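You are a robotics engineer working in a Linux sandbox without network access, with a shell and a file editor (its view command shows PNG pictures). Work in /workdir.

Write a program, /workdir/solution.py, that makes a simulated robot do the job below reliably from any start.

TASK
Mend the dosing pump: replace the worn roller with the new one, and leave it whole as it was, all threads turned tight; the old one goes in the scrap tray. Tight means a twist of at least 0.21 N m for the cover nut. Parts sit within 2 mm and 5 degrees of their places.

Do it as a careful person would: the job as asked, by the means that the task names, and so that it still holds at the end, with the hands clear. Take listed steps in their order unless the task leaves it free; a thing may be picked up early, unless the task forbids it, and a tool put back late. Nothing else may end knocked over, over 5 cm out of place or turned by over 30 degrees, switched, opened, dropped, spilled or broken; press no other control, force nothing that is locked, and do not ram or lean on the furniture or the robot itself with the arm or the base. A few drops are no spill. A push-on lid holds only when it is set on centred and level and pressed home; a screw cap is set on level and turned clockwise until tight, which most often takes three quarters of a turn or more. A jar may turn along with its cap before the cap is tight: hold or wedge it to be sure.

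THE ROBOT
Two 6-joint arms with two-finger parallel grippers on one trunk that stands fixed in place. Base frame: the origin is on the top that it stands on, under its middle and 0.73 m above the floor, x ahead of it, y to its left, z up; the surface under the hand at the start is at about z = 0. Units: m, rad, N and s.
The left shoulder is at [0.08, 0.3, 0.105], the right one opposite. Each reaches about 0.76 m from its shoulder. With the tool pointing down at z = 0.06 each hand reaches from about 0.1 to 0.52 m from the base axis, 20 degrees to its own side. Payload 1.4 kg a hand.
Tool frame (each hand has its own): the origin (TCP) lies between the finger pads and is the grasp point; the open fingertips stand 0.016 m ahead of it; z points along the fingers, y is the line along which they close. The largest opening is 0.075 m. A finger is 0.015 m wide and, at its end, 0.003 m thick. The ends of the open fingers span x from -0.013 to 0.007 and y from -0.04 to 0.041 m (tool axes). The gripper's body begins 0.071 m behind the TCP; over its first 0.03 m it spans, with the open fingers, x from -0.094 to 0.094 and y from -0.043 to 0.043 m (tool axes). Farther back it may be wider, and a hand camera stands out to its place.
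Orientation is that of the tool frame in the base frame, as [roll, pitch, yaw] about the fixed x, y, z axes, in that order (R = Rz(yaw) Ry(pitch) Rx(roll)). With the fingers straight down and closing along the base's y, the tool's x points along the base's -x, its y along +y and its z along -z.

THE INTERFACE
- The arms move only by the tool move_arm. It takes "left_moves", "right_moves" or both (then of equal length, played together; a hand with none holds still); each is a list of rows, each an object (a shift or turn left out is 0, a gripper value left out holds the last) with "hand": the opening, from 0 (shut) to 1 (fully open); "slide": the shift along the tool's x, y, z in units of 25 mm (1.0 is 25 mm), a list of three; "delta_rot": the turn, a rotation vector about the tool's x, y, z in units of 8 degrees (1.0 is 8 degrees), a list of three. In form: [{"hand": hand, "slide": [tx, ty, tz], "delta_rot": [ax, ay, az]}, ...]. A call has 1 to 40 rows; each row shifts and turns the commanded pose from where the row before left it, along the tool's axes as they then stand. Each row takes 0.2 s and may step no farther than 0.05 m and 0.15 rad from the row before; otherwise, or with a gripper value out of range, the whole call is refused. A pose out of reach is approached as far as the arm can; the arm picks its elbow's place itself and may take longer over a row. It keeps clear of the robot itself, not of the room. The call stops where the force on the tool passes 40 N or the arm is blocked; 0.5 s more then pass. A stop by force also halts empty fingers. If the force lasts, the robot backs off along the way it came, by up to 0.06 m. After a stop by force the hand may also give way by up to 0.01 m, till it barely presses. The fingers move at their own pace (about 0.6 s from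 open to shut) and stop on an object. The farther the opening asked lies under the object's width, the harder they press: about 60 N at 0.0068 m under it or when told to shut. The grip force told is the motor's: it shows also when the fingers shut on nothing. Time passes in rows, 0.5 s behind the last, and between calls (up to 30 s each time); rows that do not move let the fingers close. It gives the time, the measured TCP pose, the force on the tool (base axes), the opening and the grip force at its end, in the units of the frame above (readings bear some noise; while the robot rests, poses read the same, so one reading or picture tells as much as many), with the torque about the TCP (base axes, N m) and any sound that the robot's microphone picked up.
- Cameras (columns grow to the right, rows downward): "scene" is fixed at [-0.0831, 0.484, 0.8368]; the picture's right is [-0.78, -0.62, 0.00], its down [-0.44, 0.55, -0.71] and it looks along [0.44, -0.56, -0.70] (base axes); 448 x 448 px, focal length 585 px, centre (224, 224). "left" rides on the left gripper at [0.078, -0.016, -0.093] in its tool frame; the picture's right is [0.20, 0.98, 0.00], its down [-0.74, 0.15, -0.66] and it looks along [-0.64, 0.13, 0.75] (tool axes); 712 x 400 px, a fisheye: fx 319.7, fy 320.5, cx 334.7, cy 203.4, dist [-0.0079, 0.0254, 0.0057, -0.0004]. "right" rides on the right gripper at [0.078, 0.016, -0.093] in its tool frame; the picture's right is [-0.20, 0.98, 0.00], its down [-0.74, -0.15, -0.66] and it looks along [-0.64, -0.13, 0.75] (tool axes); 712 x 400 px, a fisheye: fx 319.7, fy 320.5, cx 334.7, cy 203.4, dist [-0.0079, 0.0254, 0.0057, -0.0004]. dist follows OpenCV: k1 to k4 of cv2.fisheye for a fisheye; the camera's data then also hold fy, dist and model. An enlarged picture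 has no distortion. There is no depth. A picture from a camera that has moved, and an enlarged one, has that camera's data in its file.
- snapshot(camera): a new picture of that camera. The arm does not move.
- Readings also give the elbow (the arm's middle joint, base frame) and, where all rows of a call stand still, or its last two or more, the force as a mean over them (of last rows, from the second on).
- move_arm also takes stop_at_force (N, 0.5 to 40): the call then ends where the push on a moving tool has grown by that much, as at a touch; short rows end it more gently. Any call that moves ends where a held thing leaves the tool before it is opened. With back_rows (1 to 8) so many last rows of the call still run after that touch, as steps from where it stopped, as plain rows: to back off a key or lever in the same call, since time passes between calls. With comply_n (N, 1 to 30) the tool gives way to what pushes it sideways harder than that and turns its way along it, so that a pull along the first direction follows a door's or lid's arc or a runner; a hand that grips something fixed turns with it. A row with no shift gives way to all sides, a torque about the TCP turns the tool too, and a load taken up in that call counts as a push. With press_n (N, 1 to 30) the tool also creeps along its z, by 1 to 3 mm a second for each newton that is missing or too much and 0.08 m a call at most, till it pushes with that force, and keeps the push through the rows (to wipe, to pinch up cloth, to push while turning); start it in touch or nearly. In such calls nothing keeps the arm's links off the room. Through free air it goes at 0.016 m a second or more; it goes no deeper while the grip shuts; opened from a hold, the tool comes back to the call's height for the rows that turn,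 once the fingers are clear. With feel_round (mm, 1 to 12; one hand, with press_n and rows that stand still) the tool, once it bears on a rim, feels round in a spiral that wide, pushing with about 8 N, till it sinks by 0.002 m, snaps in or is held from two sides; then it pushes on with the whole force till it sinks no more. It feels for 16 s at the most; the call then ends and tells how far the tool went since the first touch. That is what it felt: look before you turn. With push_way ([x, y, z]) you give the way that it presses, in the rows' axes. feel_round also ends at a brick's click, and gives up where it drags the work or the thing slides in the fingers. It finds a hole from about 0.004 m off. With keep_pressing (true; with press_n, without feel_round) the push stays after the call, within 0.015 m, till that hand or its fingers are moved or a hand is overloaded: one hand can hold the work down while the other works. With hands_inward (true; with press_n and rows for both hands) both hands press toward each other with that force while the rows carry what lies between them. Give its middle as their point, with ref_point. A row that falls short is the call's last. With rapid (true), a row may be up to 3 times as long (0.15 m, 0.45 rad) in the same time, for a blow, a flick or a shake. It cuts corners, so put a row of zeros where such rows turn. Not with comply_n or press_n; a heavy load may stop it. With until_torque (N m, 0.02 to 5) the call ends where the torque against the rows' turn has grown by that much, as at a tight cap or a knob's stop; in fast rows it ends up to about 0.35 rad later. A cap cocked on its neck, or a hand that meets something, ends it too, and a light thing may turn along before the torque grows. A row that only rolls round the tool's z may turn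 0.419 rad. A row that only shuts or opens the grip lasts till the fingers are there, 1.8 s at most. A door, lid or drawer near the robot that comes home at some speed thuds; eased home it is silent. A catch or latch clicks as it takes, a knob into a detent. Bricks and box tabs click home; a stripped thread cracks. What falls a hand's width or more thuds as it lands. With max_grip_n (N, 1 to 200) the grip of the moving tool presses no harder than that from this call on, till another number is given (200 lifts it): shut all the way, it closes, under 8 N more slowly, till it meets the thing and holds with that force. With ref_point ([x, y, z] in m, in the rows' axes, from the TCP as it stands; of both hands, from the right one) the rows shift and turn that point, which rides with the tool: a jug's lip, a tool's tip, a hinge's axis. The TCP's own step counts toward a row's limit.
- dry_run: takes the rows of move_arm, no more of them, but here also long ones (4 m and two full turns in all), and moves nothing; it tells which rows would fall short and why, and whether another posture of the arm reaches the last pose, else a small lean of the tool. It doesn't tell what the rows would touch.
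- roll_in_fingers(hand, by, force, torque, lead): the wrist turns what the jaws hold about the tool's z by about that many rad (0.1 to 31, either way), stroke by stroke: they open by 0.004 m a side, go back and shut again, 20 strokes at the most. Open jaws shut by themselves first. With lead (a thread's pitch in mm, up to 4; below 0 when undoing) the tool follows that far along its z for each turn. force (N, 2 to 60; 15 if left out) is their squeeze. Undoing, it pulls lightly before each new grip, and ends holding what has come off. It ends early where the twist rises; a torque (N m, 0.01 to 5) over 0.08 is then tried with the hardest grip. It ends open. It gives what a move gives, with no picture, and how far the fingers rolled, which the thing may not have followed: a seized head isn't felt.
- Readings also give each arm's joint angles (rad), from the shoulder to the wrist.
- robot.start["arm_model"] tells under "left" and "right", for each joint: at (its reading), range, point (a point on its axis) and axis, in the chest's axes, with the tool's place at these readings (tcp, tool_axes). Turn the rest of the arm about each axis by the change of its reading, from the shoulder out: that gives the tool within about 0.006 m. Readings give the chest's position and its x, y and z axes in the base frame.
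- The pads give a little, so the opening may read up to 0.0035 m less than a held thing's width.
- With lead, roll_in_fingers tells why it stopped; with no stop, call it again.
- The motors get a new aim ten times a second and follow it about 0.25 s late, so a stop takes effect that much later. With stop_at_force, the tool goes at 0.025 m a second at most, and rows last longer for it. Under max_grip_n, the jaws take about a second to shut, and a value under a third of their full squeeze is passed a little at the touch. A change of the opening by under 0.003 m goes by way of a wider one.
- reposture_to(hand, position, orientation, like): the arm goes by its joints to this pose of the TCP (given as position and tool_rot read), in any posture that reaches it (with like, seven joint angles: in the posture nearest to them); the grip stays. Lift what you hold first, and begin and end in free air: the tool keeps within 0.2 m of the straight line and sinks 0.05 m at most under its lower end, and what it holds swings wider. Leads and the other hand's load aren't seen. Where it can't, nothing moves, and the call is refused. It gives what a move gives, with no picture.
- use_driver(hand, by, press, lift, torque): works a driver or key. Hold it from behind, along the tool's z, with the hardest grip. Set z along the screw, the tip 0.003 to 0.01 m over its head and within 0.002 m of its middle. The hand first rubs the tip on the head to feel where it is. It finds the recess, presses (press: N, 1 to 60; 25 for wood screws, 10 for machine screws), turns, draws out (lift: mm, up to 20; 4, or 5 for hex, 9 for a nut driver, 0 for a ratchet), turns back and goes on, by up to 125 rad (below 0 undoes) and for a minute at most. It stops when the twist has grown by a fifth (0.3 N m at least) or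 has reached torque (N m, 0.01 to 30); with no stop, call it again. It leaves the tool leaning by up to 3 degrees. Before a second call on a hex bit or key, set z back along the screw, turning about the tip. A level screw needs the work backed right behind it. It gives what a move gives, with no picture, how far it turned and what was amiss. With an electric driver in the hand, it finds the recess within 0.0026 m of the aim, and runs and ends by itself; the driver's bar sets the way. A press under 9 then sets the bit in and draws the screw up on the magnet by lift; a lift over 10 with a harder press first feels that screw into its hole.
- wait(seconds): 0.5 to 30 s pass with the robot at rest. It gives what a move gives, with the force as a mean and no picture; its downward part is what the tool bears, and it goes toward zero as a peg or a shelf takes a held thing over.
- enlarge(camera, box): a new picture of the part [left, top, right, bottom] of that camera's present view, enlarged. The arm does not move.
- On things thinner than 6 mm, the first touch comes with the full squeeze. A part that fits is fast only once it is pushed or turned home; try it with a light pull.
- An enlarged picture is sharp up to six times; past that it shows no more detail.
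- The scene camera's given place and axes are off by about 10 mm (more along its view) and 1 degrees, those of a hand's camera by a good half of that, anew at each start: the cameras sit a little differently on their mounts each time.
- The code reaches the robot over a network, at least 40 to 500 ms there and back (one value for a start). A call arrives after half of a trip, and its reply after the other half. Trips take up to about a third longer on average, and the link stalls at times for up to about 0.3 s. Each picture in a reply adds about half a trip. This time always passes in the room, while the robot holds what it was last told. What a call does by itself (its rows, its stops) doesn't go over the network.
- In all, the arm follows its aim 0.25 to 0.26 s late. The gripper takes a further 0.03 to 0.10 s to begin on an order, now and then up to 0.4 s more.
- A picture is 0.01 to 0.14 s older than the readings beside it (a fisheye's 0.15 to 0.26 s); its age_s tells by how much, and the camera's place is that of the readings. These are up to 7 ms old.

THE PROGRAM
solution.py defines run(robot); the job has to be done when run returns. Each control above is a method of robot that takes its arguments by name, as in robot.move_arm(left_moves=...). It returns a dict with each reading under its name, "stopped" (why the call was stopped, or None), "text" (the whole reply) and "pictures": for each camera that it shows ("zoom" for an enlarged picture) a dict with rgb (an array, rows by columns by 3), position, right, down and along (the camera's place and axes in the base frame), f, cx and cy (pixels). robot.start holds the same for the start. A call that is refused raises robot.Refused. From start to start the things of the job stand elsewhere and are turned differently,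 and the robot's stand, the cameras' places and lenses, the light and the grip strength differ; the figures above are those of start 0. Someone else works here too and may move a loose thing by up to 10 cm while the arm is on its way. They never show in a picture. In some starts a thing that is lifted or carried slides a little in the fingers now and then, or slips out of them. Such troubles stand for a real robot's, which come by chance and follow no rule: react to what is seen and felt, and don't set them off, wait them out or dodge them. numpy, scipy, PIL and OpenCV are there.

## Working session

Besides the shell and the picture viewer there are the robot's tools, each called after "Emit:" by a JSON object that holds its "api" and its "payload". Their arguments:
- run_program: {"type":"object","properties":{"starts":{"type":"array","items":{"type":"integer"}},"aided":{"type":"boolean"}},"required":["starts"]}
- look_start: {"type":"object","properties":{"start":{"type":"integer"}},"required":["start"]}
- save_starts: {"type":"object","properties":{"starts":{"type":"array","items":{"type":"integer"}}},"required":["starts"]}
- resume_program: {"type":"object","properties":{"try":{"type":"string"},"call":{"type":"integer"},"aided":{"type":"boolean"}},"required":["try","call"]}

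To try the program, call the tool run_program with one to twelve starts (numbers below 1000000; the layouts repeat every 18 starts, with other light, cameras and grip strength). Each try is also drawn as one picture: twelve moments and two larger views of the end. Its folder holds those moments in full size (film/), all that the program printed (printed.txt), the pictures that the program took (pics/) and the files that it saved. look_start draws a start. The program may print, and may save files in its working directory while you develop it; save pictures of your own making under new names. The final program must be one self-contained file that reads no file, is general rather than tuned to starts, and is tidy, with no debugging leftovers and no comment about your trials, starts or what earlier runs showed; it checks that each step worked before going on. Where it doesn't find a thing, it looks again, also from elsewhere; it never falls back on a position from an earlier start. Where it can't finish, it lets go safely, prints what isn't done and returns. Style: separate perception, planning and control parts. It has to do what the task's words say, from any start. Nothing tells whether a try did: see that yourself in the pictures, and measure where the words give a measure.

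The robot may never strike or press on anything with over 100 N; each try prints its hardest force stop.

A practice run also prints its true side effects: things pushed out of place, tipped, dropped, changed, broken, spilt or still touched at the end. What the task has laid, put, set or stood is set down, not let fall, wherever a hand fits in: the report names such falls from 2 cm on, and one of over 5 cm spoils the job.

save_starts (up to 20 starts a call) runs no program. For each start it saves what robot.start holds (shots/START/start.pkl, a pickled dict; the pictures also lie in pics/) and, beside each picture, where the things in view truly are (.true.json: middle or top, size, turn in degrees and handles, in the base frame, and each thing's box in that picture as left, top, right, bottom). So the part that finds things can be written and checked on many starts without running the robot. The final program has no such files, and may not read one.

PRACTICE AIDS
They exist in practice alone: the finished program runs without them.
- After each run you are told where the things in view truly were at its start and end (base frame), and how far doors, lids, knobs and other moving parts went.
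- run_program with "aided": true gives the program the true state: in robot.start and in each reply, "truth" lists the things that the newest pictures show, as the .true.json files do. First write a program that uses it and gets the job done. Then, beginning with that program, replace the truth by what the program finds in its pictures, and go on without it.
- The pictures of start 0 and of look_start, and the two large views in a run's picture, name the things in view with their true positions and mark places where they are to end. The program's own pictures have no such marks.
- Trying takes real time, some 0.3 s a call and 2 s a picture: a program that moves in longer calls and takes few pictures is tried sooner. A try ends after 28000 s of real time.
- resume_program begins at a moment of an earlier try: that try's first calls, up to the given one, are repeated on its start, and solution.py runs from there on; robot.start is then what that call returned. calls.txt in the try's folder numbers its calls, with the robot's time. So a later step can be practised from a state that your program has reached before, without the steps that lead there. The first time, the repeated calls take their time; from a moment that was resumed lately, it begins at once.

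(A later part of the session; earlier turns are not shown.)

```bash
cd /workdir/dev; cat src/80_skills.py src/90_job.py
```

```text
class Hand:
    """The skills of the working hand. Each looks before it touches, and checks what came of it."""

    TWIST = 0.45  # N m as read, of which up to 0.15 is the wrist's friction

    def __init__(self, arm, bench):
        self.arm, self.bench, self.eyes, self.planner = arm, bench, Eyes(arm, bench), Planner(arm, bench)

    # ----- moving

    def check(self):
        arm, load = self.arm, self.bench.load
        if load and arm.gap < load.kind.width - 0.006:
            self.let_go().forget()
            arm.ease_off()
            arm.set_opening(load.kind.gaps[1])
            raise Setback(f"the {load.kind.name} slipped out of the fingers")
        if arm.stopped:
            raise Setback(f"the arm stopped: {arm.stopped}")

    def travel(self, path):
        self.arm.move(path)
        self.check()

    def glide(self, *poses, free=True):
        self.arm.follow(poses, 0.006, free)
        self.check()

    def settle(self, pose, point=PAD, within=0.001):
        trim, miss = self.arm.trim, self.arm.settle(pose, point, within)
        self.check()
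        if miss > 0.004:
            self.arm.trim = trim
            raise Setback("something holds the hand off its place")

    @property
    def load_pose(self):
        return self.arm.tool @ self.bench.hold

    def let_go(self):
        """Notes that the load is no longer in the hand."""
        load, self.bench.load = self.bench.load, None
        load.pose = levelled(self.load_pose)
        return load

    def rise(self):
        """Goes straight up, clear of the things; a part that is still on its post stays there."""
        arm, load = self.arm, self.bench.load
        if load and load.seated:
            arm.ease_off()
            self.bench.load = None
            arm.set_opening(load.kind.gaps[1])
        over_pump = self.bench.pump is not None and apart(arm.tool, self.bench.pump) < 0.06
        stops = self.planner.climb(arm.tool, SHAFT_TOP + 0.01 if over_pump else 0.07, self.planner.cloud(arm.gap))
        if stops:
            arm.move(self.planner.between([arm.q, *stops]), free=False)

    # ----- looking round

    def views(self, place, height, width):
        """Pictures from one overlook after another, the surroundings of a place first."""
        points = TABLE[::8, ::8].reshape(-1, 3)
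        interest = np.exp(-(np.linalg.norm((points - place)[:, :2], axis=1) / width) ** 2) + 1e-3
        points = points + height * Z
        if not self.bench.load:
            self.arm.opening = Arm.FULL_OPENING
        for _ in range(8):
            self.travel(self.planner.overlook(points, interest))
            view = self.eyes.look()
            yield view
            interest[view.shows(points, self.bench.bodies())] *= 0.1

    def take_in(self, view):
        """Learns all that a wide view tells of the pump, the table and the things that are missing."""
        self.eyes.see_pump(view)
        for thing in self.bench.things:
            if thing.pose is None and thing is not self.bench.load and (thing.seat is not None or thing is not self.bench.worn):
                if thing.last_place is None or not self.eyes.find_on_post(view, thing):
                    self.eyes.find(view, thing)
        self.eyes.see_ground(view)

    def search(self, thing):
        if thing.pose is not None:
            return
        place = self.bench.pump[:3, 3] if thing.last_place is None else thing.last_place
        for count, view in enumerate(self.views(place, thing.kind.patch[0], 0.2 if thing.last_place is None else 0.1)):
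            self.take_in(view)
            if thing.pose is not None:
                return
            if count == 4:
                thing.missed_at.clear()
        raise Setback(f"the {thing.kind.name} was not found")

    # ----- taking

    def reach_for(self, thing, pitches):
        """Brings the open fingers round a thing, measuring it afresh from above and from between them."""
        self.search(thing)
        pose, path = self.planner.grasp(thing, pitches)
        self.arm.opening = thing.kind.gaps[1]
        self.travel(path)
        hover = self.arm.tool[2, 3] - pose[2, 3]
        for height in (hover, 0.0):
            before = thing.pose
            if not self.eyes.see_again(thing) or apart(before, thing.pose) > 0.015:
                raise Setback(f"the {thing.kind.name} is not where it was")
            pose = thing.pose @ inv(before) @ pose
            self.settle(raised(pose, height), within=0.0025 if height else 0.001)
            if height:
                self.glide(pose)

    def shut(self, thing):
        arm, kind = self.arm, thing.kind
        arm.set_opening(0.0)
        if not -0.005 < arm.gap - kind.width < 0.002:
            arm.set_opening(max(arm.gap, kind.gaps[1]))
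            thing.forget()
            raise Setback(f"the fingers missed the {kind.name}")
        self.bench.load, self.bench.hold = thing, inv(arm.tool) @ thing.pose
        self.bench.hold[1, 3] = 0.0

    def lift(self):
        """Draws the load straight up, clear of its post or the table."""
        load = self.bench.load
        height = load.kind.post + POST_CLEARANCE if load.seated else load.pose[2, 3] + 0.025
        load.seated = False
        self.glide(raised(self.arm.tool, height - self.load_pose[2, 3]), free=False)
        self.measure_load()

    def measure_load(self, near_pump=False):
        kind = self.bench.load.kind
        middle = apply(self.load_pose, Z * kind.height / 2)
        view = self.eyes.look(middle - 0.015 * Z * near_pump, kind.radius + (0.045 if near_pump else 0.025))
        if near_pump:
            self.eyes.see_pump(view)
        return self.eyes.see_load(view)

    def pick_up(self, thing):
        if self.bench.load is not thing:
            self.reach_for(thing, thing.kind.pitches)
            self.shut(thing)
            self.lift()

    # ----- putting

    def press(self, pose, depth):
        """Aims the load `depth` below a pose; tells how far above that pose it has come to rest."""
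        self.glide(raised(pose, -depth) @ inv(self.bench.hold), free=False)
        return self.load_pose[2, 3] - pose[2, 3]

    def release(self, top):
        """Eases off, opens, and lifts the fingertips over this height."""
        arm = self.arm
        arm.ease_off()
        load = self.let_go()
        arm.set_opening(load.kind.gaps[1])
        self.glide(raised(arm.tool, top + 0.008 - load.pose[2, 3] - load.kind.grip))

    def go_over(self, places, hover):
        """Carries the load to above one of the places; gives the pose that it is to have there."""
        pose, path = self.planner.placing(places, hover)
        self.travel(path)
        return levelled(pose @ self.bench.hold)

    def set_down(self, place):
        """Lowers the load till it stands, lets go, and looks at it."""
        load = self.bench.load
        self.measure_load()
        self.glide(raised(place, 0.008) @ inv(self.bench.hold))
        for depth in (0.004, 0.008, 0.012):
            if self.press(place, depth) > 0.0025 - depth:
                break
        self.release(place[2, 3] + load.kind.height + 0.015)
        load.pose = frame(np.r_[load.pose[:2, 3], place[2, 3]], load.pose[:3, :3])
        return self.eyes.see_again(load)

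    def line_up(self, pose, within):
        """Looks at the load and the pump together, and works the load onto a pose."""
        self.measure_load(near_pump=True)
        self.settle(pose @ inv(self.bench.hold), self.bench.hold[:3, 3], within)

    def thread_on(self):
        """Lowers the load over its post, ledge by ledge, feeling round where it catches; gives its pose at the seat."""
        kind = self.bench.load.kind
        seat = self.go_over([(0, self.bench.load.seat)], kind.post + POST_CLEARANCE - kind.seat)
        self.line_up(raised(seat, self.load_pose[2, 3] - kind.seat), 0.0015)
        for ledge in kind.ledges:
            for shift in (*circle(0.0, 2), *circle(0.0018, 6)[[0, 3, 1, 4, 2, 5]]):
                aim = frame(shift + Z * (ledge - kind.seat)) @ seat
                self.glide(raised(aim, 0.004) @ inv(self.bench.hold), free=ledge == kind.post)
                self.line_up(raised(aim, 0.003), 0.001)
                if self.press(aim, 0.008) < -0.004:
                    seat = frame(shift) @ seat
                    break
            else:
                raise Setback(f"the {kind.name} does not go on")
        return seat

    def fit(self):
        """Lowers the load as far down its post as it goes by itself, lets go, and looks at it."""
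        load = self.bench.load
        pose = raised(self.thread_on(), load.kind.rest)
        self.press(pose, 0.004)
        self.release(load.kind.post)
        load.pose, load.seated = level(load.seat[:3, 3] + load.kind.rest * Z, yaw_of(pose)), True
        if not self.eyes.see_seated(load):
            raise Setback(f"the {load.kind.name} is not seen on its post")

    # ----- the nut

    def swing(self, pitch, headings, bias=0.0, free=True):
        """Turns the hand round the nut through the headings, aimed `bias` above its grip."""
        foot = self.bench.nut.pose[:3, 3] + bias * Z
        return self.arm.follow([grasp_pose(NUT, foot, heading, pitch) for heading in headings], free=free)

    def regrip(self, pitch, headings):
        """Opens, swings back through the headings, and shuts on the nut."""
        nut = self.bench.nut
        if self.bench.load:
            self.bench.load = None
            self.swing(pitch, headings[:1], free=False)
            self.arm.set_opening(NUT.gaps[1])
        self.swing(pitch, headings[1:])
        self.check()
        self.settle(grasp_pose(NUT, nut.pose[:3, 3], headings[-1], pitch), within=0.0015)
        self.shut(nut)

    def strokes(self, way):
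        """Grips the nut for one stroke after another, and gives each stroke's pitch and headings."""
        nut = self.bench.nut
        pitch, headings = self.planner.stroke()
        headings = headings[::way]
        self.reach_for(nut, [np.degrees(pitch)])
        for _ in range(int(2.5 * THREAD_LENGTH / THREAD_LEAD * 2 * np.pi / np.ptp(headings))):
            now = np.abs(wrap(headings - yaw_of(self.arm.tool))).argmin()
            self.regrip(pitch, np.r_[yaw_of(self.arm.tool), headings[now::-1]])
            height = nut.lift + way * THREAD_LEAD * np.ptp(headings) / (2 * np.pi)
            nut.pose = raised(nut.seat, np.clip(height, 0.0, THREAD_LENGTH))
            yield pitch, headings

    def unscrew(self):
        """Undoes the nut stroke by stroke, pulling lightly, till it comes up with the hand."""
        for pitch, headings in self.strokes(1):
            self.swing(pitch, headings, 0.0025, free=False)
            self.check()
            before = self.arm.tool[2, 3]
            self.swing(pitch, headings[-1:], 0.009, free=False)
            self.check()
            if self.arm.tool[2, 3] - before > 0.0035:
                return self.lift()
        raise Setback("the nut does not come off")

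    def screw(self):
        """Turns the nut down in short steps till it stays tight under a steady twist; gives that twist."""
        arm = self.arm
        for pitch, headings in self.strokes(-1):
            ahead, snug = headings[1:], True
            while len(ahead):
                step, ahead = np.split(ahead, [1 if snug else 3])
                self.swing(pitch, step, -0.001, free=False)
                self.check()
                snug = arm.torque[2] > 0.45 * self.TWIST
                if snug and (twist := arm.steady_torque()[2]) > self.TWIST:
                    self.release(NUT.seat + NUT.height)
                    return twist
        raise Setback("the nut does not come tight")


# ======================================================================================
# The job
# ======================================================================================


class Repair:
    """The steps of the repair. Each can be begun again after a setback."""

    TRIES, SEATED = 6, 0.003

    def __init__(self, robot):
        self.arm, self.bench = Arm(robot, "right"), Bench()
        self.hand = Hand(self.arm, self.bench)
        self.eyes, self.planner = self.hand.eyes, self.hand.planner

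    def find_pump(self):
        hand, arm = self.hand, self.arm
        arm.follow([self.planner.standby(0.0)])
        fingers_seen = self.eyes.see_fingers()
        for view in hand.views(np.array([0.3, -0.1, 0.0]), 0.06, 0.12):
            if self.eyes.find_pump(view):
                hand.take_in(view)
                break
        else:
            raise Setback("the pump was not found")
        if not (fingers_seen or self.eyes.see_fingers()):
            raise Setback("the hand's camera does not show the fingers")

    def survey(self):
        hand, bench = self.hand, self.bench
        for pose in self.planner.pump_views():
            path = self.planner.route(pose, self.arm.opening)
            if path:
                hand.travel(path)
                hand.take_in(self.eyes.look())
        hand.search(bench.roller)
        hand.search(bench.tray)

    def park(self, thing):
        """Puts the load down on a clear part of the table."""
        hand = self.hand
        hand.pick_up(thing)
        hand.set_down(hand.go_over(self.planner.parking_places(), 0.03))

    def take_off_nut(self):
        if self.bench.nut.seated:
            self.hand.unscrew()
        self.take_off(self.bench.nut)

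    def take_off(self, thing):
        if thing.seated or self.bench.load is thing:
            self.park(thing)
        self.hand.search(thing)
        if thing.seated:
            raise Setback(f"the {thing.kind.name} is still on its post")

    def study(self, see, what):
        """Looks into the pump from one side after another till `see` has what it needs."""
        for pose in reversed(list(self.planner.pump_views())):
            path = self.planner.route(pose, self.arm.opening)
            if path:
                self.hand.travel(path)
                view = self.eyes.look(apply(self.bench.pump, 0.07 * Z), 0.075)
                if self.eyes.see_pump(view) and see(view):
                    return
        raise Setback(f"{what} could not be made out")

    def take_off_disc(self):
        if self.bench.rotor is None:
            self.study(self.eyes.see_rotor, "the rotor's pins")
        self.take_off(self.bench.disc)

    def see_tray(self):
        tray = self.bench.tray
        tray.forget()
        if not self.eyes.find(self.eyes.look(), tray):
            self.hand.search(tray)

    def scrap_worn_roller(self):
        hand, worn, tray = self.hand, self.bench.worn, self.bench.tray
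        if worn.seat is None:
            self.study(self.eyes.see_rollers, "the worn roller")
        hand.pick_up(worn)
        hand.search(tray)
        hand.go_over(self.planner.tray_places(), 0.07)
        self.see_tray()
        hand.set_down(hand.go_over(self.planner.tray_places(), 0.035))
        hand.rise()
        self.see_tray()
        place = worn.last_place if worn.pose is None else worn.pose[:3, 3]
        if (np.abs(apply(inv(tray.pose), place)[:2]) > TRAY_HALF - WORN_ROLLER.radius).any():
            raise Setback("the worn roller is not in the scrap tray")

    def put_on(self, thing):
        hand = self.hand
        hand.search(thing)
        if not thing.seated or thing.lift > thing.kind.rest + self.SEATED:
            hand.pick_up(thing)
            hand.fit()
        if thing.lift > thing.kind.rest + self.SEATED:
            raise Setback(f"the {thing.kind.name} is not down on its seat")

    def tighten_nut(self):
        nut = self.bench.nut
        self.put_on(nut)
        twist = self.hand.screw()
        nut.pose = nut.seat
        if not self.eyes.see_seated(nut):
            raise Setback("the nut is not seen on the cover")
        if nut.lift > self.SEATED:
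            self.hand.unscrew()
            raise Setback("the nut came tight before it was down")
        print(f"The cover nut is down and held a twist of {twist:.2f} N m.")

    def withdraw(self):
        """Sets down what the hand still holds, and takes the hand clear of the pump."""
        if self.bench.load:
            self.park(self.bench.load)
        self.hand.travel(self.planner.resting())

    def attempt(self, step):
        for tries in range(self.TRIES):
            try:
                if tries > 1 and self.bench.load:
                    self.park(self.bench.load)
                step()
                return True
            except Setback as setback:
                print(f"Setback: {setback}.")
                self.hand.rise()
        return False

    def carry_out(self):
        bench = self.bench
        steps = [("find the pump", self.find_pump),
                 ("find the new roller and the scrap tray", self.survey),
                 ("take off the cover nut", self.take_off_nut),
                 ("take off the cover", lambda: self.take_off(bench.cover)),
                 ("take off the rotor disc", self.take_off_disc),
                 ("put the worn roller in the scrap tray", self.scrap_worn_roller),
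                 ("put on the new roller", lambda: self.put_on(bench.roller)),
                 ("put back the rotor disc", lambda: self.put_on(bench.disc)),
                 ("put back the cover", lambda: self.put_on(bench.cover)),
                 ("put back and tighten the cover nut", self.tighten_nut)]
        while steps and self.attempt(steps[0][1]):
            steps.pop(0)
        undone = [name for name, _ in steps] + ["take the hand clear"] * (not self.attempt(self.withdraw))
        print("Not done: " + "; ".join(undone) + "." if undone else "The pump is mended.")


def run(robot):
    Repair(robot).carry_out()
```

```bash
cd /workdir/dev; cat src/10_geom.py src/20_chain.py src/30_shapes.py src/35_models.py
```

```text
from dataclasses import dataclass, replace
from itertools import product

import cv2
import numpy as np
from scipy import ndimage
from scipy.spatial import ConvexHull
from scipy.spatial.transform import Rotation

# ======================================================================================
# Geometry
# ======================================================================================

X, Y, Z = np.eye(3)


def unit(v):
    v = np.asarray(v, float)
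    return v / np.maximum(np.linalg.norm(v, axis=-1, keepdims=True), 1e-12)


def rot(vector):
    return Rotation.from_rotvec(vector).as_matrix()


def rotvec(matrix):
    return Rotation.from_matrix(matrix[:3, :3]).as_rotvec()


def frame(position=(0, 0, 0), axes=None):
    pose = np.eye(4)
    pose[:3, 3] = position
    if axes is not None:
        pose[:3, :3] = axes
    return pose


def inv(pose):
    return frame(-pose[:3, :3].T @ pose[:3, 3], pose[:3, :3].T)


def apply(pose, points):
    return np.asarray(points) @ pose[:3, :3].T + pose[:3, 3]


def nudged(pose, step):
    """The pose shifted and turned about its own origin, along the axes of its parent frame."""
    return frame(pose[:3, 3] + step[:3], rot(step[3:]) @ pose[:3, :3])


def difference(pose, other):
    """The step that nudges `other` into `pose`."""
    return np.r_[pose[:3, 3] - other[:3, 3], rotvec(pose[:3, :3] @ other[:3, :3].T)]


def wrap(angle, period=2 * np.pi):
    return (angle + period / 2) % period - period / 2


def raised(pose, height):
    return frame(pose[:3, 3] + height * Z, pose[:3, :3])


def level(position, yaw=0.0):
    return frame(position, rot(Z * yaw))


def yaw_of(pose):
    """The turn about the vertical, read from the y axis, so that it also gives a pitched hand's heading."""
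    return np.arctan2(-pose[0, 1], pose[1, 1])


def tilt_of(pose):
    return np.arccos(np.clip(pose[2, 2], -1, 1))


def circle(radius, count):
    angles = np.linspace(0, 2 * np.pi, count, endpoint=False)
    return radius * np.c_[np.cos(angles), np.sin(angles), 0 * angles]


def apart(pose, other):
    return np.linalg.norm(pose[:2, 3] - other[:2, 3])


class Chain:
    """Kinematics of one arm, from the model that the robot gives at the start."""

    USED = [0, 1, 3, 4, 5, 6]

    def __init__(self, start, side):
        model = start["arm_model"][side]
        chest = frame(start["chest position"], np.array(start["chest axes"]).T)
        self.home = np.array(model["at"])[self.USED]
        self.low, self.high = np.array(model["range"])[self.USED].T
        self.points = apply(chest, np.array(model["point"])[self.USED])
        self.axes = unit(np.array(model["axis"])[self.USED] @ chest[:3, :3].T)
        self.tip = chest @ frame(model["tcp"], Rotation.from_matrix(np.array(model["tool_axes"]).T).as_matrix())

    def links(self, q):
        """A point on each joint's axis, the axes, and the tool's pose."""
        turns = rot(self.axes * (q - self.home)[:, None])
        pose, points, axes = np.eye(4), [], []
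        for turn, point, axis in zip(turns, self.points, self.axes):
            points.append(apply(pose, point))
            axes.append(pose[:3, :3] @ axis)
            pose = pose @ frame(point - turn @ point, turn)
        return np.array(points), np.array(axes), pose @ self.tip

    def tool(self, q):
        return self.links(q)[2]

    def jacobian(self, q):
        points, axes, tool = self.links(q)
        return np.vstack([np.cross(axes, tool[:3, 3] - points).T, axes.T]), tool

    def outward(self, points):
        """How far the points lie outside the shoulder."""
        return (points[..., 1] - self.points[0, 1]) * np.sign(self.points[0, 1])

    def allows(self, q, margin):
        return (q > self.low + margin).all() and (q < self.high - margin).all()

    def solve(self, pose, seed):
        """Joint angles near `seed` that give the pose, or None."""
        q = np.array(seed, float)
        for _ in range(30):
            jacobian, tool = self.jacobian(q)
            error = difference(pose, tool)
            if np.abs(error).max() < 1e-5:
                return q
            step = np.linalg.solve(jacobian.T @ jacobian + 1e-6 * np.eye(6), jacobian.T @ error)
            q = np.clip(q + step * min(1.0, 0.5 / np.abs(step).max()), self.low - 0.2, self.high + 0.2)
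        return None


class Drum:
    """An upright cylinder or tube, with its edges bevelled. A clear one shows its outline but hides nothing."""

    def __init__(self, radius, bottom, top, bore=0.0, bevel=0.0, at=(0.0, 0.0), clear=False, drawn=True):
        self.radius, self.bottom, self.top, self.bore, self.bevel = radius, bottom, top, bore, bevel
        self.at, self.clear, self.drawn = np.array(at, float), clear, drawn

    def rim(self, radius, height):
        outward = circle(1.0, int(np.clip(radius * 2400, 14, 64)))
        return outward * radius + np.r_[self.at, height], np.cross(Z, outward)

    def edges(self, eye):
        if not self.drawn:
            return []
        found = []
        for inward, down in sorted({(self.bevel, 0.0), (0.0, self.bevel)}):
            found += [self.rim(self.radius - inward, height) for height in (self.top - down, self.bottom + down)]
            if self.bore:
                found.append(self.rim(self.bore + inward, self.top - down))
        away = eye[:2] - self.at
        if np.hypot(*away) > 1.2 * self.radius:
            for side in (1, -1):
                angle = np.arctan2(away[1], away[0]) + side * np.arccos(self.radius / np.hypot(*away))
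                foot = self.at + self.radius * np.array([np.cos(angle), np.sin(angle)])
                found.append(segment(np.r_[foot, self.bottom], np.r_[foot, self.top], 0.002))
        return found

    def hides(self, points, eye, slack=0.0003):
        if self.clear:
            return np.zeros(len(points), bool)
        ray, flat = eye - points, points[:, :2] - self.at
        square, half = (ray[:, :2] ** 2).sum(1) + 1e-12, (flat * ray[:, :2]).sum(1)

        def chord(radius):
            root = np.sqrt(np.maximum(half ** 2 - square * ((flat ** 2).sum(1) - radius ** 2), 0))
            return (-half - root) / square, (-half + root) / square

        rise = np.where(np.abs(ray[:, 2]) < 1e-9, 1e-9, ray[:, 2])
        levels = (np.array([[self.bottom + slack], [self.top - slack]]) - points[:, 2]) / rise
        enter, leave = chord(self.radius - slack)
        enter = np.maximum(np.maximum(enter, levels.min(0)), 0)
        leave = np.minimum(np.minimum(leave, levels.max(0)), 1)
        hit = leave > enter
        if self.bore:
            first, last = chord(self.bore + slack)
            hit &= (first > enter) | (last < leave)
        return hit

    def distance(self, points):
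        radial = np.hypot(*(points[:, :2] - self.at).T)
        sideways = np.maximum(radial - self.radius, self.bore - radial) if self.bore else radial - self.radius
        return outside(np.c_[sideways, np.maximum(self.bottom - points[:, 2], points[:, 2] - self.top)])


class Ring(Drum):
    """A level circle that shows on a face."""

    def __init__(self, radius, height, at=(0.0, 0.0)):
        super().__init__(radius, height, height, at=at, clear=True)

    def edges(self, eye):
        return [self.rim(self.radius, self.top)]


class Block:
    """A box along the axes, with rounded edges. Of a sharp one only the top's edges are drawn."""

    def __init__(self, low, high, rounding=0.0, drawn=True):
        self.low, self.high, self.rounding, self.drawn = np.array(low, float), np.array(high, float), rounding, drawn
        self.top, self.radius = self.high[2], np.hypot(*self.high[:2])

    def edges(self, eye):
        if not self.drawn:
            return []
        ends, found = np.array([self.low + self.rounding, self.high - self.rounding]), []
        for along in range(3):
            across = [(along + 1) % 3, (along + 2) % 3]
            for corner in ((0, 0), (0, 1), (1, 0), (1, 1)):
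                line, signs = ends.copy(), 2 * np.array(corner) - 1
                line[:, across] = ends[corner, across]
                if self.rounding:
                    away = (eye[across] - line[0, across]) * signs
                    spread = np.arccos(min(1.0, self.rounding / np.hypot(*away)))
                    angle = min(wrap(np.arctan2(away[1], away[0]) + np.array([spread, -spread]) - np.pi / 4), key=abs)
                    if abs(angle) > np.pi / 4:
                        continue
                    line[:, across] += self.rounding * signs * [np.cos(angle + np.pi / 4), np.sin(angle + np.pi / 4)]
                elif line[:, 2].min() < self.high[2]:
                    continue
                found.append(segment(*line, 0.005))
        return found

    def hides(self, points, eye):
        slack = 0.0003 + 0.3 * self.rounding
        ray = np.where(np.abs(eye - points) < 1e-9, 1e-9, eye - points)
        one, other = (self.low + slack - points) / ray, (self.high - slack - points) / ray
        return np.minimum(np.maximum(one, other).min(1), 1) > np.maximum(np.minimum(one, other).max(1), 0)

    def distance(self, points):
        return outside(np.maximum(self.low - points, points - self.high) + self.rounding) - self.rounding


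class Hull:
    """A convex body that hides what is behind it, with a margin, and some lines that show on it."""

    def __init__(self, corners, lines=(), margin=0.0012):
        self.planes, self.lines, self.margin = ConvexHull(corners).equations, lines, margin

    def edges(self, eye):
        return [segment(a, b, 0.001) for a, b in self.lines]

    def hides(self, points, eye):
        height = points @ self.planes[:, :3].T + self.planes[:, 3] - self.margin
        rate = (eye - points) @ self.planes[:, :3].T
        cut = -height / np.where(np.abs(rate) < 1e-12, 1e-12, rate)
        enter, leave = np.where(rate < 0, cut, 0).max(1), np.where(rate >= 0, cut, 1).min(1)
        return np.minimum(leave, 1) > np.maximum(enter, 0)


def segment(a, b, spacing):
    """Sample points and tangents along a straight edge."""
    a, b = np.asarray(a, float), np.asarray(b, float)
    count = max(2, int(np.linalg.norm(b - a) / spacing))
    return np.linspace(a, b, count + 2)[1:-1], np.tile(unit(b - a), (count, 1))


def outside(excess):
    """Signed distance from a box-like region, given the excess over its bounds along each axis."""
    return np.linalg.norm(np.maximum(excess, 0), axis=1) + np.minimum(excess.max(1), 0)


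class Body:
    """Solids, or further bodies, that share a pose."""

    def __init__(self, solids, pose=None):
        self.solids, self.pose = list(solids), np.eye(4) if pose is None else pose

    def moved(self, pose):
        return Body(self.solids, pose)

    def edges(self, eye):
        eye = apply(inv(self.pose), eye)
        return [(apply(self.pose, points), tangents @ self.pose[:3, :3].T)
                for solid in self.solids for points, tangents in solid.edges(eye)]

    def hides(self, points, eye):
        points, eye = apply(inv(self.pose), points), apply(inv(self.pose), eye)
        return np.any([solid.hides(points, eye) for solid in self.solids], axis=0)

    def distance(self, points):
        local = apply(inv(self.pose), points)
        return np.min([solid.distance(local) for solid in self.solids], axis=0)


# ======================================================================================
# Models of the things (m). A thing's origin is the middle of its underside.
# ======================================================================================

HOUSING_TOP, PIN_TOP, SHAFT_TOP = 0.045, 0.081, 0.121
THREAD_LEAD, THREAD_LENGTH = 0.001, 0.006
HOUSING = [Block((-0.07, -0.065, 0.003), (0.07, 0.065, HOUSING_TOP), 0.005),
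           Block((-0.06, -0.078, 0), (0.06, 0.078, 0.003))]
HEAD = [Drum(0.0398, HOUSING_TOP, 0.057, bore=0.035), Drum(0.0345, HOUSING_TOP, 0.055, bore=0.029, drawn=False),
        Drum(0.004, 0.049, 0.1042), Drum(0.0028, 0.105, 0.1204), Ring(0.002, SHAFT_TOP)]
PIN_PLACES = [0.02 * np.array([np.cos(angle), np.sin(angle)]) for angle in np.radians([0, 120, 240])]
PINS = [solid for at in PIN_PLACES for solid in (Drum(0.003, 0.049, 0.0801, at=at), Ring(0.002, PIN_TOP, at))]

RED, BLUE, BROWN, WHITE, DARK = (1, -0.5, -0.5), (-1, 0, 1), (0, 1, -1), (0, 0.5, 0.5), (-0.34, -0.33, -0.33)


@dataclass
class Kind:
    """What is known of one kind of thing."""

    name: str
    solids: list
    patch: tuple            # height and radius of the coloured patch that it is found by
    tint: tuple             # the patch's colour
    contrast: float         # how far the patch stands out in that colour, at the least
    period: float = 0.0     # the turn after which it looks the same; 0 for a round thing
    width: float = 0.0      # between the fingers
    grip: float = 0.0       # height of the fingertips over its underside
    pitches: tuple = ()     # of the hand that grips it (degrees), the best first
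    seat: float = 0.0       # height of its underside in the pump
    rest: float = 0.0       # how far above that it comes to rest when it is put on
    post: float = 0.0       # top of the post that it sits on
    ledges: tuple = ()      # heights of its underside at which it can catch on the way down the post

    @property
    def gaps(self):
        """The fingers' opening while they hold it, and while they pass it."""
        return self.width - 0.0015, self.width + 0.01

    @property
    def yaws(self):
        """Turns from which a fit reaches any other."""
        return np.arange(0, self.period or 0.1, np.pi / 9)

    @property
    def height(self):
        return max(solid.top for solid in self.solids)

    @property
    def radius(self):
        return max(solid.radius for solid in self.solids)


NUT = Kind("cover nut", [Drum(0.01405, 0.004, 0.016, bore=0.00325, bevel=0.0005), Drum(0.006, 0, 0.004, drawn=False)],
           (0.016, 0.014), RED, 0.35, width=0.028, grip=0.0045, pitches=(10, 20, 15),
           seat=0.109, rest=THREAD_LENGTH, post=SHAFT_TOP, ledges=(SHAFT_TOP,))
COVER = Kind("cover", [Drum(0.0443, 0, 0.051, clear=True), Drum(0.0138, 0.052, 0.064, bore=0.0046)],
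             (0.062, 0.014), DARK, 0.25, width=0.028, grip=0.054, pitches=(20, 25, 30),
             seat=HOUSING_TOP, post=SHAFT_TOP, ledges=(0.072, 0.057))
DISC = Kind("rotor disc", [Drum(0.0279, 0, 0.006), Drum(0.01, 0.006, 0.0178, bore=0.0048),
                           *(Ring(0.0035, 0.006, at) for at in PIN_PLACES)],
            (0.006, 0.028), BLUE, 0.45, period=2 * np.pi / 3, width=0.02, grip=0.008, pitches=(15, 20, 25, 30),
            seat=0.073, post=SHAFT_TOP, ledges=(SHAFT_TOP, 0.105, PIN_TOP))
ROLLER = Kind("new roller", [Drum(0.00805, 0, 0.024, bore=0.00325, bevel=0.00045)], (0.024, 0.008), WHITE, 0.18,
              width=0.016, grip=0.011, pitches=(10, 0, 20, 30), seat=0.049, post=PIN_TOP, ledges=(PIN_TOP,))
WORN_ROLLER = replace(ROLLER, name="worn roller", tint=BROWN, contrast=0.25, pitches=(20, 10, 30))

TRAY_HALF, TRAY_FLOOR, TRAY_RIM = np.array([0.0425, 0.055]), 0.004, 0.028
TRAY = Kind("scrap tray",
            [Block((*-TRAY_HALF, -0.001), (*TRAY_HALF, 0)),
             *(Block((*low, 0), (*high, TRAY_RIM))
               for wall in ((0.003, 0.11), (0.085, 0.003))
               for low, high in ((-TRAY_HALF, -TRAY_HALF + wall), (TRAY_HALF - wall, TRAY_HALF)))],
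            (0.016, 0.055), RED, 0.5, period=np.pi)

PAD = np.array([0.001, 0, 0.009])
FINGER_NEAR, FINGER_TIP, FINGER_FAR = 0.00665, 0.0157, -0.0037
FINGER_SECTIONS = np.array([(FINGER_TIP, FINGER_FAR, 0.0028), (-0.0122, -0.028, 0.0076),
                            (-0.05, -0.055, 0.024), (-0.071, -0.07, 0.026)])
PALM = [Block((-0.094, -0.085, -0.13), (0.014, 0.085, -0.058), drawn=False),
        Block((0.014, -0.043, -0.13), (0.105, 0.043, -0.071), drawn=False)]


def finger_section(z, gap):
    """The corners of a cut through the finger on the tool's +y side."""
    far, thickness = (np.interp(-z, -FINGER_SECTIONS[:, 0], FINGER_SECTIONS[:, k]) for k in (1, 2))
    return np.array([(x, gap / 2 + y, z) for x in (FINGER_NEAR, far) for y in (0, thickness)])


def finger_solids(gap):
    """The hand in the tool's frame, with the edges that its camera sees of the open fingers."""
    solids = PALM[:1]
    back = np.array([(6.65, 3.0, 13.5), (6.65, 7.6, -12.2), (6.65, 13.8, -27)]) / 1000 + Y * gap / 2
    face = np.array([(6.65, 0, 14.9), (-3.7, 0, 14.9), (-4.7, 0, 14.5), (-11.3, 0, 7.5), (-20.25, 0, -3.3)]) / 1000
    face = face + Y * gap / 2
    for mirror in ([1, 1, 1], [1, -1, 1]):
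        cuts = [finger_section(z, gap) * mirror for z in FINGER_SECTIONS[:, 0]]
        lines = [line * mirror for line in (back[:2], back[1:], face[:2], face[2:4], face[3:])]
        solids += [Hull(np.vstack(cuts[:2]), lines), Hull(np.vstack(cuts[1:]))]
    return solids


def hand_points(gap):
    """Points on the hand's surface, in the tool's frame."""
    finger = []
    for z in FINGER_TIP - np.r_[0:45:3, 45:70:6] / 1000:
        corners = finger_section(z, gap)
        finger += [np.linspace(corners[k], corners[k + 2], 12) for k in (0, 1)]
    palm = [np.stack(np.meshgrid(*np.linspace(block.low[:2], block.high[:2], 8).T, [block.low[2], block.high[2]]), -1)
            for block in PALM]
    return np.vstack([*finger, np.vstack(finger) * [1, -1, 1], *(points.reshape(-1, 3) for points in palm)])


class Thing:
    """One loose thing. Its pose is None while it is not known."""

    def __init__(self, kind):
        self.kind, self.pose, self.seat, self.seated = kind, None, None, False
        self.last_place, self.missed_at = None, []

    @property
    def body(self):
        return Body(self.kind.solids, self.pose)

    @property
    def lift(self):
        """How far it is above its seat."""
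        return self.pose[2, 3] - self.kind.seat

    def forget(self):
        self.last_place, self.pose, self.seated = self.pose[:3, 3], None, False


GRID_STEP = 0.002
TABLE = np.stack(np.broadcast_arrays(*np.ogrid[0.06:0.56:GRID_STEP, -0.44:0.26:GRID_STEP], 0.0), -1)


def on_table(values, points):
    """The values of the table's cells under the points."""
    cells = np.moveaxis((points - TABLE[0, 0])[..., :2], -1, 0) / GRID_STEP
    return ndimage.map_coordinates(values, cells, order=0, mode="nearest")


class Ground:
    """How often the pictures have shown each cell of the table, and how often it looked bare."""

    def __init__(self):
        self.shown, self.looked_bare = np.zeros((2, *TABLE.shape[:2]), int)

    @property
    def bare(self):
        return ndimage.uniform_filter(1.0 * (2 * self.looked_bare > self.shown), 5) > 0.5

    def clearance(self):
        """For each cell, the distance to the nearest one that is not known to be bare."""
        return ndimage.distance_transform_edt(np.pad(self.bare, 1))[1:-1, 1:-1] * GRID_STEP

    def headroom(self, points):
        """Heights over the clutter, which is taken to rise steeply from the edge of the bare table."""
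        clutter = 1.4 * GRID_STEP * ndimage.distance_transform_edt(~self.bare) * (self.shown > 0)
        return points[..., 2] - on_table(clutter, points)


class Bench:
    """What is believed to be where."""

    def __init__(self):
        self.nut, self.cover, self.disc, self.worn, self.roller, self.tray = self.things = [
            Thing(kind) for kind in (NUT, COVER, DISC, WORN_ROLLER, ROLLER, TRAY)]
        self.pump, self.rotor, self.sound_rollers = None, None, []
        self.ground, self.load, self.hold = Ground(), None, None

    def seat(self, thing, at=(0.0, 0.0), yaw=0.0):
        """Notes a thing as sitting in the pump."""
        thing.pose = thing.seat = self.pump @ level((*at, thing.kind.seat), yaw)
        thing.seated = True

    def pump_body(self, without=None):
        solids = HOUSING + HEAD + self.sound_rollers
        solids += [] if self.rotor is None else [Body(PINS, level((0, 0, 0), self.rotor))]
        solids += [Body(thing.kind.solids if self.rotor is not None else round_solids(thing.kind),
                        inv(self.pump) @ thing.pose) for thing in self.things if thing.seated and thing is not without]
        return Body(solids, self.pump)

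    def loose_bodies(self, without=None):
        return [thing.body for thing in self.things if thing.pose is not None and not thing.seated and thing is not without]

    def bodies(self, without=None):
        return ([] if self.pump is None else [self.pump_body(without)]) + self.loose_bodies(without)


def round_solids(kind):
    """The solids that look the same however the thing is turned."""
    return [solid for solid in kind.solids if not solid.at.any()]
```

```bash
cd /workdir/dev; cat src/40_vision.py src/45_calib.py 
```

```text
# ======================================================================================
# Perception
# ======================================================================================


class Camera:
    """A pinhole camera at some pose, and the bodies that ride with it, in its frame."""

    def __init__(self, pose, focal, centre, size, riders):
        self.pose, self.focal, self.centre, self.size, self.riders = pose, focal, centre, size, riders

    @property
    def eye(self):
        return self.pose[:3, 3]

    def depth(self, points):
        return (np.asarray(points) - self.eye) @ self.pose[:3, 2]

    def project(self, points):
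        local = apply(inv(self.pose), points)
        return self.centre + self.focal * local[..., :2] / np.maximum(local[..., 2:], 1e-3)

    def shows(self, points, bodies=()):
        pixels = self.project(points)
        seen = (self.depth(points) > 0.02) & (pixels > 3).all(1) & (pixels < self.size - 4).all(1)
        for body in [*(Body([rider], self.pose) for rider in self.riders), *bodies]:
            seen[seen] &= ~body.hides(points[seen], self.eye)
        return seen


class View(Camera):
    """An undistorted picture, taken by the hand's camera at these joint angles."""

    BINS = 8

    def __init__(self, picture, pose, joints, riders):
        self.rgb = np.asarray(picture["rgb"])[..., :3]
        super().__init__(pose, float(picture["f"]), np.array([picture["cx"], picture["cy"]]) - 0.5,
                         np.array(self.rgb.shape[1::-1]), riders)
        self.joints, self._gaps = joints, None
        self.smooth = cv2.GaussianBlur(self.rgb.astype(np.float32), (0, 0), 1.0)

    def sample(self, pixels):
        pixels = np.asarray(pixels, np.float32)
        grid = pixels.reshape(len(pixels), -1, 2)
        colours = cv2.remap(self.smooth, grid[..., 0], grid[..., 1], cv2.INTER_LINEAR, borderMode=cv2.BORDER_REPLICATE)
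        return colours.reshape(pixels.shape[:-1] + (3,))

    def tone(self, points, tint):
        """The colour at the points, as a weighted sum of the logarithms of red, green and blue."""
        return np.log(self.sample(self.project(points)) + 6) @ np.array(tint, np.float32)

    def flow(self, points, pivot):
        """How the points' pixels move as their body is nudged about `pivot` (points by 2 by 6)."""
        local = apply(inv(self.pose), points)
        by_shift = (self.pose[:3, :2].T - (local[:, :2] / local[:, 2:])[:, :, None] * self.pose[:3, 2])
        by_shift = by_shift * self.focal / local[:, 2, None, None]
        return np.concatenate([by_shift, np.cross((points - pivot)[:, None], by_shift)], axis=2)

    def edge_gaps(self):
        """For each direction, every pixel's distance to the nearest edge with that normal."""
        if self._gaps is None:
            dx, dy = (cv2.Sobel(self.smooth, cv2.CV_32F, *order, scale=4) for order in ((1, 0), (0, 1)))
            strongest = (dx ** 2 + dy ** 2).argmax(2)[..., None]
            dx, dy = (np.take_along_axis(d, strongest, 2)[..., 0] for d in (dx, dy))
            edges = cv2.Canny(dx.astype(np.int16), dy.astype(np.int16), 60, 110, L2gradient=True) > 0
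            normal = np.arctan2(dy, dx)
            self._gaps = np.array([
                cv2.distanceTransform(
                    (~(edges & (np.abs(wrap(normal - k * np.pi / self.BINS, np.pi)) < 0.33))).astype(np.uint8),
                    cv2.DIST_L2, 3)
                for k in range(self.BINS)])
        return self._gaps

    def edge_offsets(self, pixels, normals, reach):
        """Along each normal, the offset of the likeliest edge within reach, and its contrast."""
        steps = np.arange(-reach - 1, reach + 1.01, 0.5)
        line, along = pixels[:, None] + normals[:, None] * steps[:, None], normals[:, None, ::-1] * [1, -1]
        profile = sum(self.sample(line + k * along) for k in (-2, 0, 2)) / 3
        slope = np.linalg.norm(profile[:, 2:] - profile[:, :-2], axis=2)
        before, here, after = slope[:, :-2], slope[:, 1:-1], slope[:, 2:]
        merit = np.sqrt(np.minimum(here, 30)) * np.exp(-(steps[2:-2] / reach) ** 2) * ((here > before) & (here >= after))
        best = np.arange(len(pixels)), merit.argmax(1)
        fraction = (before - after)[best] / np.minimum((before - 2 * here + after)[best], -1e-6)
        return steps[2:-2][best[1]] + 0.25 * np.clip(fraction, -1, 1), here[best] * (merit[best] > 0)


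class Fit:
    """A body's pose as a picture shows it; `information` is what the picture alone tells about it."""

    def __init__(self, pose, information, score, count):
        self.pose, self.information, self.score, self.count = pose, information, score, count


def outline(view, body, others, solid=True):
    """The body's edge points that the view shows, with their pixels and image normals."""
    points, tangents = (np.vstack(column) for column in zip(*body.edges(view.eye)))
    seen = view.shows(points, [*others, body] if solid else others)
    points, tangents = points[seen], tangents[seen]
    pixels = view.project(points)
    return points, pixels, unit(view.project(points + 1e-4 * tangents) - pixels)[:, ::-1] * [1, -1]


def coarse_steps(view, points, pixels, normals, flow, spread, count):
    """Searches the whole spread of a pose for the nudges that lay the outline on edges."""
    rng = np.random.default_rng(0)
    pick = rng.permutation(len(points))[:160]
    pixels, flow, gaps = pixels[pick], flow[pick], view.edge_gaps()
    bins = np.round(np.arctan2(normals[pick, 1], normals[pick, 0]) / np.pi * view.BINS).astype(int) % view.BINS
    root = np.linalg.cholesky(spread + 1e-14 * np.eye(6))
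    motion = (flow @ root).reshape(-1, 6)
    strengths, ways = np.linalg.eigh(motion.T @ motion / len(pixels))
    strengths = np.sqrt(np.maximum(strengths, 1e-9))
    blur, draws = max(2.0, strengths.max() / 4), rng.normal(size=(2500, 6)) * 1.2
    draws[0] = 0
    while True:
        at = np.round(pixels + (draws @ motion.T).reshape(len(draws), -1, 2)).astype(int)
        at = np.clip(at, 0, view.size - 1)
        gap = gaps[bins, at[..., 1], at[..., 0]]
        merit = (1 / (1 + (gap / blur) ** 2) + 1 / (1 + (gap / 2) ** 2)).mean(1) - 0.004 * (draws ** 2).sum(1)
        draws = draws[np.argsort(-merit)[:60]]
        if blur < 1.2:
            break
        blur *= 0.7
        jitter = (rng.normal(size=(1500, 6)) * np.minimum(0.6, blur * 1.2 / strengths)) @ ways.T
        draws = np.vstack([draws, np.repeat(draws, 25, 0) + jitter])
    chosen = []
    for draw in draws:
        if all(np.linalg.norm(motion @ (draw - other)) > 2.5 * np.sqrt(len(pixels)) for other in chosen):
            chosen.append(draw)
    return [root @ draw for draw in chosen[:count]]


def refine(view, body, prior, spread, others, solid):
    """Pulls the outline onto the nearest edges, against the prior."""
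    stiffness = np.linalg.inv(spread + 1e-14 * np.eye(6))
    for reach in (6, 5, 4, 3, 3, 2.5):
        points, pixels, normals = outline(view, body, others, solid)
        if len(points) < 12:
            return None
        offsets, contrast = view.edge_offsets(pixels, normals, reach)
        rows = np.einsum("ni,nij->nj", normals, view.flow(points, body.pose[:3, 3]))
        blur = 0.5 + 0.00008 * view.focal / view.depth(points)
        trust = np.minimum(contrast / 8, 1) ** 2 / blur ** 2 / max(1.0, len(points) / 40)
        step, drift = np.zeros(6), difference(body.pose, prior)
        for _ in range(4):
            weights = trust / (1 + ((offsets - rows @ step) / (blur * reach / 2.5)) ** 2)
            information = rows.T @ (rows * weights[:, None])
            step = np.linalg.solve(information + stiffness, rows.T @ (weights * offsets) - stiffness @ drift)
        body = body.moved(nudged(body.pose, step))
    matched = (np.abs(offsets - rows @ step) < 1.5 * blur) & (contrast > 2.5)
    return Fit(body.pose, information, matched.mean(), int(matched.sum()))


def align(view, body, spread, others=(), solid=True):
    """Fits a body to the picture, starting from its pose, whose error has the covariance `spread`."""
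    points, pixels, normals = outline(view, body, others, solid)
    if len(points) < 12:
        return None
    steps = [np.zeros(6), *coarse_steps(view, points, pixels, normals, view.flow(points, body.pose[:3, 3]), spread, 3)]
    fits = [refine(view, body.moved(nudged(body.pose, step)), body.pose, spread, others, solid) for step in steps]

    def merit(fit):
        drift = difference(fit.pose, body.pose)
        return fit.score - 0.003 * drift @ np.linalg.solve(spread + 1e-14 * np.eye(6), drift)

    return max(filter(None, fits), key=merit, default=None)


def spread_of(shift, turn, axes=np.eye(3)):
    """A pose's covariance from its standard deviations along (m) and about (degrees) the given axes."""
    both = np.kron(np.eye(2), axes)
    return both @ np.diag(np.r_[np.ones(3) * shift, np.radians(np.ones(3) * turn)] ** 2) @ both.T


def carry_over(origin, point):
    """Turns a nudge about `origin` into the same motion as a nudge about `point`."""
    matrix = np.eye(6)
    matrix[:3, 3:] = np.cross(np.eye(3), point - origin).T
    return matrix


def camera_pose(picture):
    axes = np.c_[picture["right"], picture["down"], picture["along"]]
    return frame(picture["position"], Rotation.from_matrix(axes).as_matrix())


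class Calibration:
    """A Kalman filter for where the hand and its camera truly are, given the joints' readings.

    It learns from pictures of the pump, which stands level and fixes the frame, and of the fingers.
    """

    OFFSET, SAG, PLAY, MOUNT, BASE, LOCAL = (
        slice(0, 6), slice(6, 9), slice(9, 10), slice(10, 16), slice(16, 22), slice(22, 28))
    LOCAL_SIGMA = 0.002

    def __init__(self, chain, mount):
        self.chain, self.given_mount, self.last_way = chain, mount, 0.0
        self.state = np.zeros(28)
        self.state[self.SAG], self.state[self.PLAY] = (0.01, 0.05, 0.0), -0.002
        self.spread = np.diag(np.r_[[0.02] * 3, [0.03] * 3, 0.02, 0.04, 0.04, 0.0015, [0.004] * 3, [0.009] * 3,
                                    0.02, 0.02, 0.002, 1e-4, 1e-4, 0.05, [self.LOCAL_SIGMA] * 6] ** 2)

    @property
    def mount(self):
        return nudged(self.given_mount, self.state[self.MOUNT])

    @property
    def base(self):
        return nudged(np.eye(4), self.state[self.BASE])

    def joint_terms(self, q):
        """The matrix that turns the state into the joints' errors at this posture."""
        points, axes, tool = self.chain.links(q)
        terms = np.zeros((6, len(self.state)))
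        terms[:, self.OFFSET] = terms[:, self.LOCAL] = np.eye(6)
        levers = np.cross(apply(tool, [0, 0, -0.11]) - points[1:4], -Z)
        terms[1:4, self.SAG] = np.diag((levers * axes[1:4]).sum(1) - [0.25, 0.22, 0.0])
        terms[0, self.PLAY] = self.last_way
        return terms

    def tool(self, q):
        return self.base @ self.chain.tool(q + self.joint_terms(q) @ self.state)

    def camera(self, q):
        return self.tool(q) @ self.mount

    def joints_for(self, tool, seed, margin=0.0):
        """The readings at which the hand truly has this pose, or None."""
        true = self.chain.solve(inv(self.base) @ tool, seed)
        if true is None:
            return None
        q = true - self.joint_terms(true - self.state[self.OFFSET]) @ self.state
        return q if self.chain.allows(q, margin) and self.chain.allows(true, 2 * margin) else None

    def sensitivity(self, q, point):
        """How the camera moves, as a nudge about `point`, for each change of the state."""
        terms = self.joint_terms(q)
        jacobian, tool = self.chain.jacobian(q + terms @ self.state)
        tool = self.base @ tool
        matrix = carry_over(tool[:3, 3], point) @ np.kron(np.eye(2), self.base[:3, :3]) @ jacobian @ terms
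        matrix[:, self.MOUNT] = carry_over((tool @ self.mount)[:3, 3], point) @ np.kron(np.eye(2), tool[:3, :3])
        matrix[:, self.BASE] = carry_over(self.base[:3, 3], point)
        return matrix

    def view_spread(self, q, point):
        matrix = self.sensitivity(q, point)
        return matrix @ self.spread @ matrix.T

    def moved(self, before, after):
        """The errors that belong to one posture fade as the arm leaves it."""
        change = after - before
        self.last_way = float(np.clip(self.last_way + change[0] / 0.003, -1, 1))
        keep = np.exp(-0.1 * np.abs(change).any() - np.linalg.norm(change) / 0.3)
        fade = np.ones(len(self.state))
        fade[self.LOCAL] = keep
        self.state, self.spread = self.state * fade, self.spread * np.outer(fade, fade)
        self.spread[self.LOCAL, self.LOCAL] += np.eye(6) * (1 - keep ** 2) * self.LOCAL_SIGMA ** 2

    def update(self, measure):
        """`measure` gives, at the present state, the error, its sensitivity and its information."""
        prior, stiffness = self.state.copy(), np.linalg.inv(self.spread)
        for _ in range(4):
            error, matrix, information = measure()
            total = stiffness + matrix.T @ information @ matrix
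            self.state = self.state + np.linalg.solve(
                total, matrix.T @ information @ error + stiffness @ (prior - self.state))
        self.spread = np.linalg.inv(total)
        self.spread = (self.spread + self.spread.T) / 2

    def learn_fixed(self, view, fit, true_pose):
        """Takes in that a body known to be at `true_pose` was seen at the fitted pose."""
        seen = inv(view.pose) @ fit.pose
        self.update(lambda: (difference(true_pose, self.camera(view.joints) @ seen),
                             self.sensitivity(view.joints, true_pose[:3, 3]), fit.information))
        view.pose = self.camera(view.joints)

    def learn_fingers(self, view, fit):
        """Takes in where the fingers, which mark the tool's frame, were seen."""
        seen, axes = inv(view.pose) @ fit.pose, np.kron(np.eye(2), fit.pose[:3, :3])

        def measure():
            matrix = np.zeros((6, len(self.state)))
            matrix[:, self.MOUNT] = carry_over(self.mount[:3, 3], np.zeros(3))
            return difference(np.eye(4), self.mount @ seen), matrix, axes.T @ fit.information @ axes

        self.update(measure)
```

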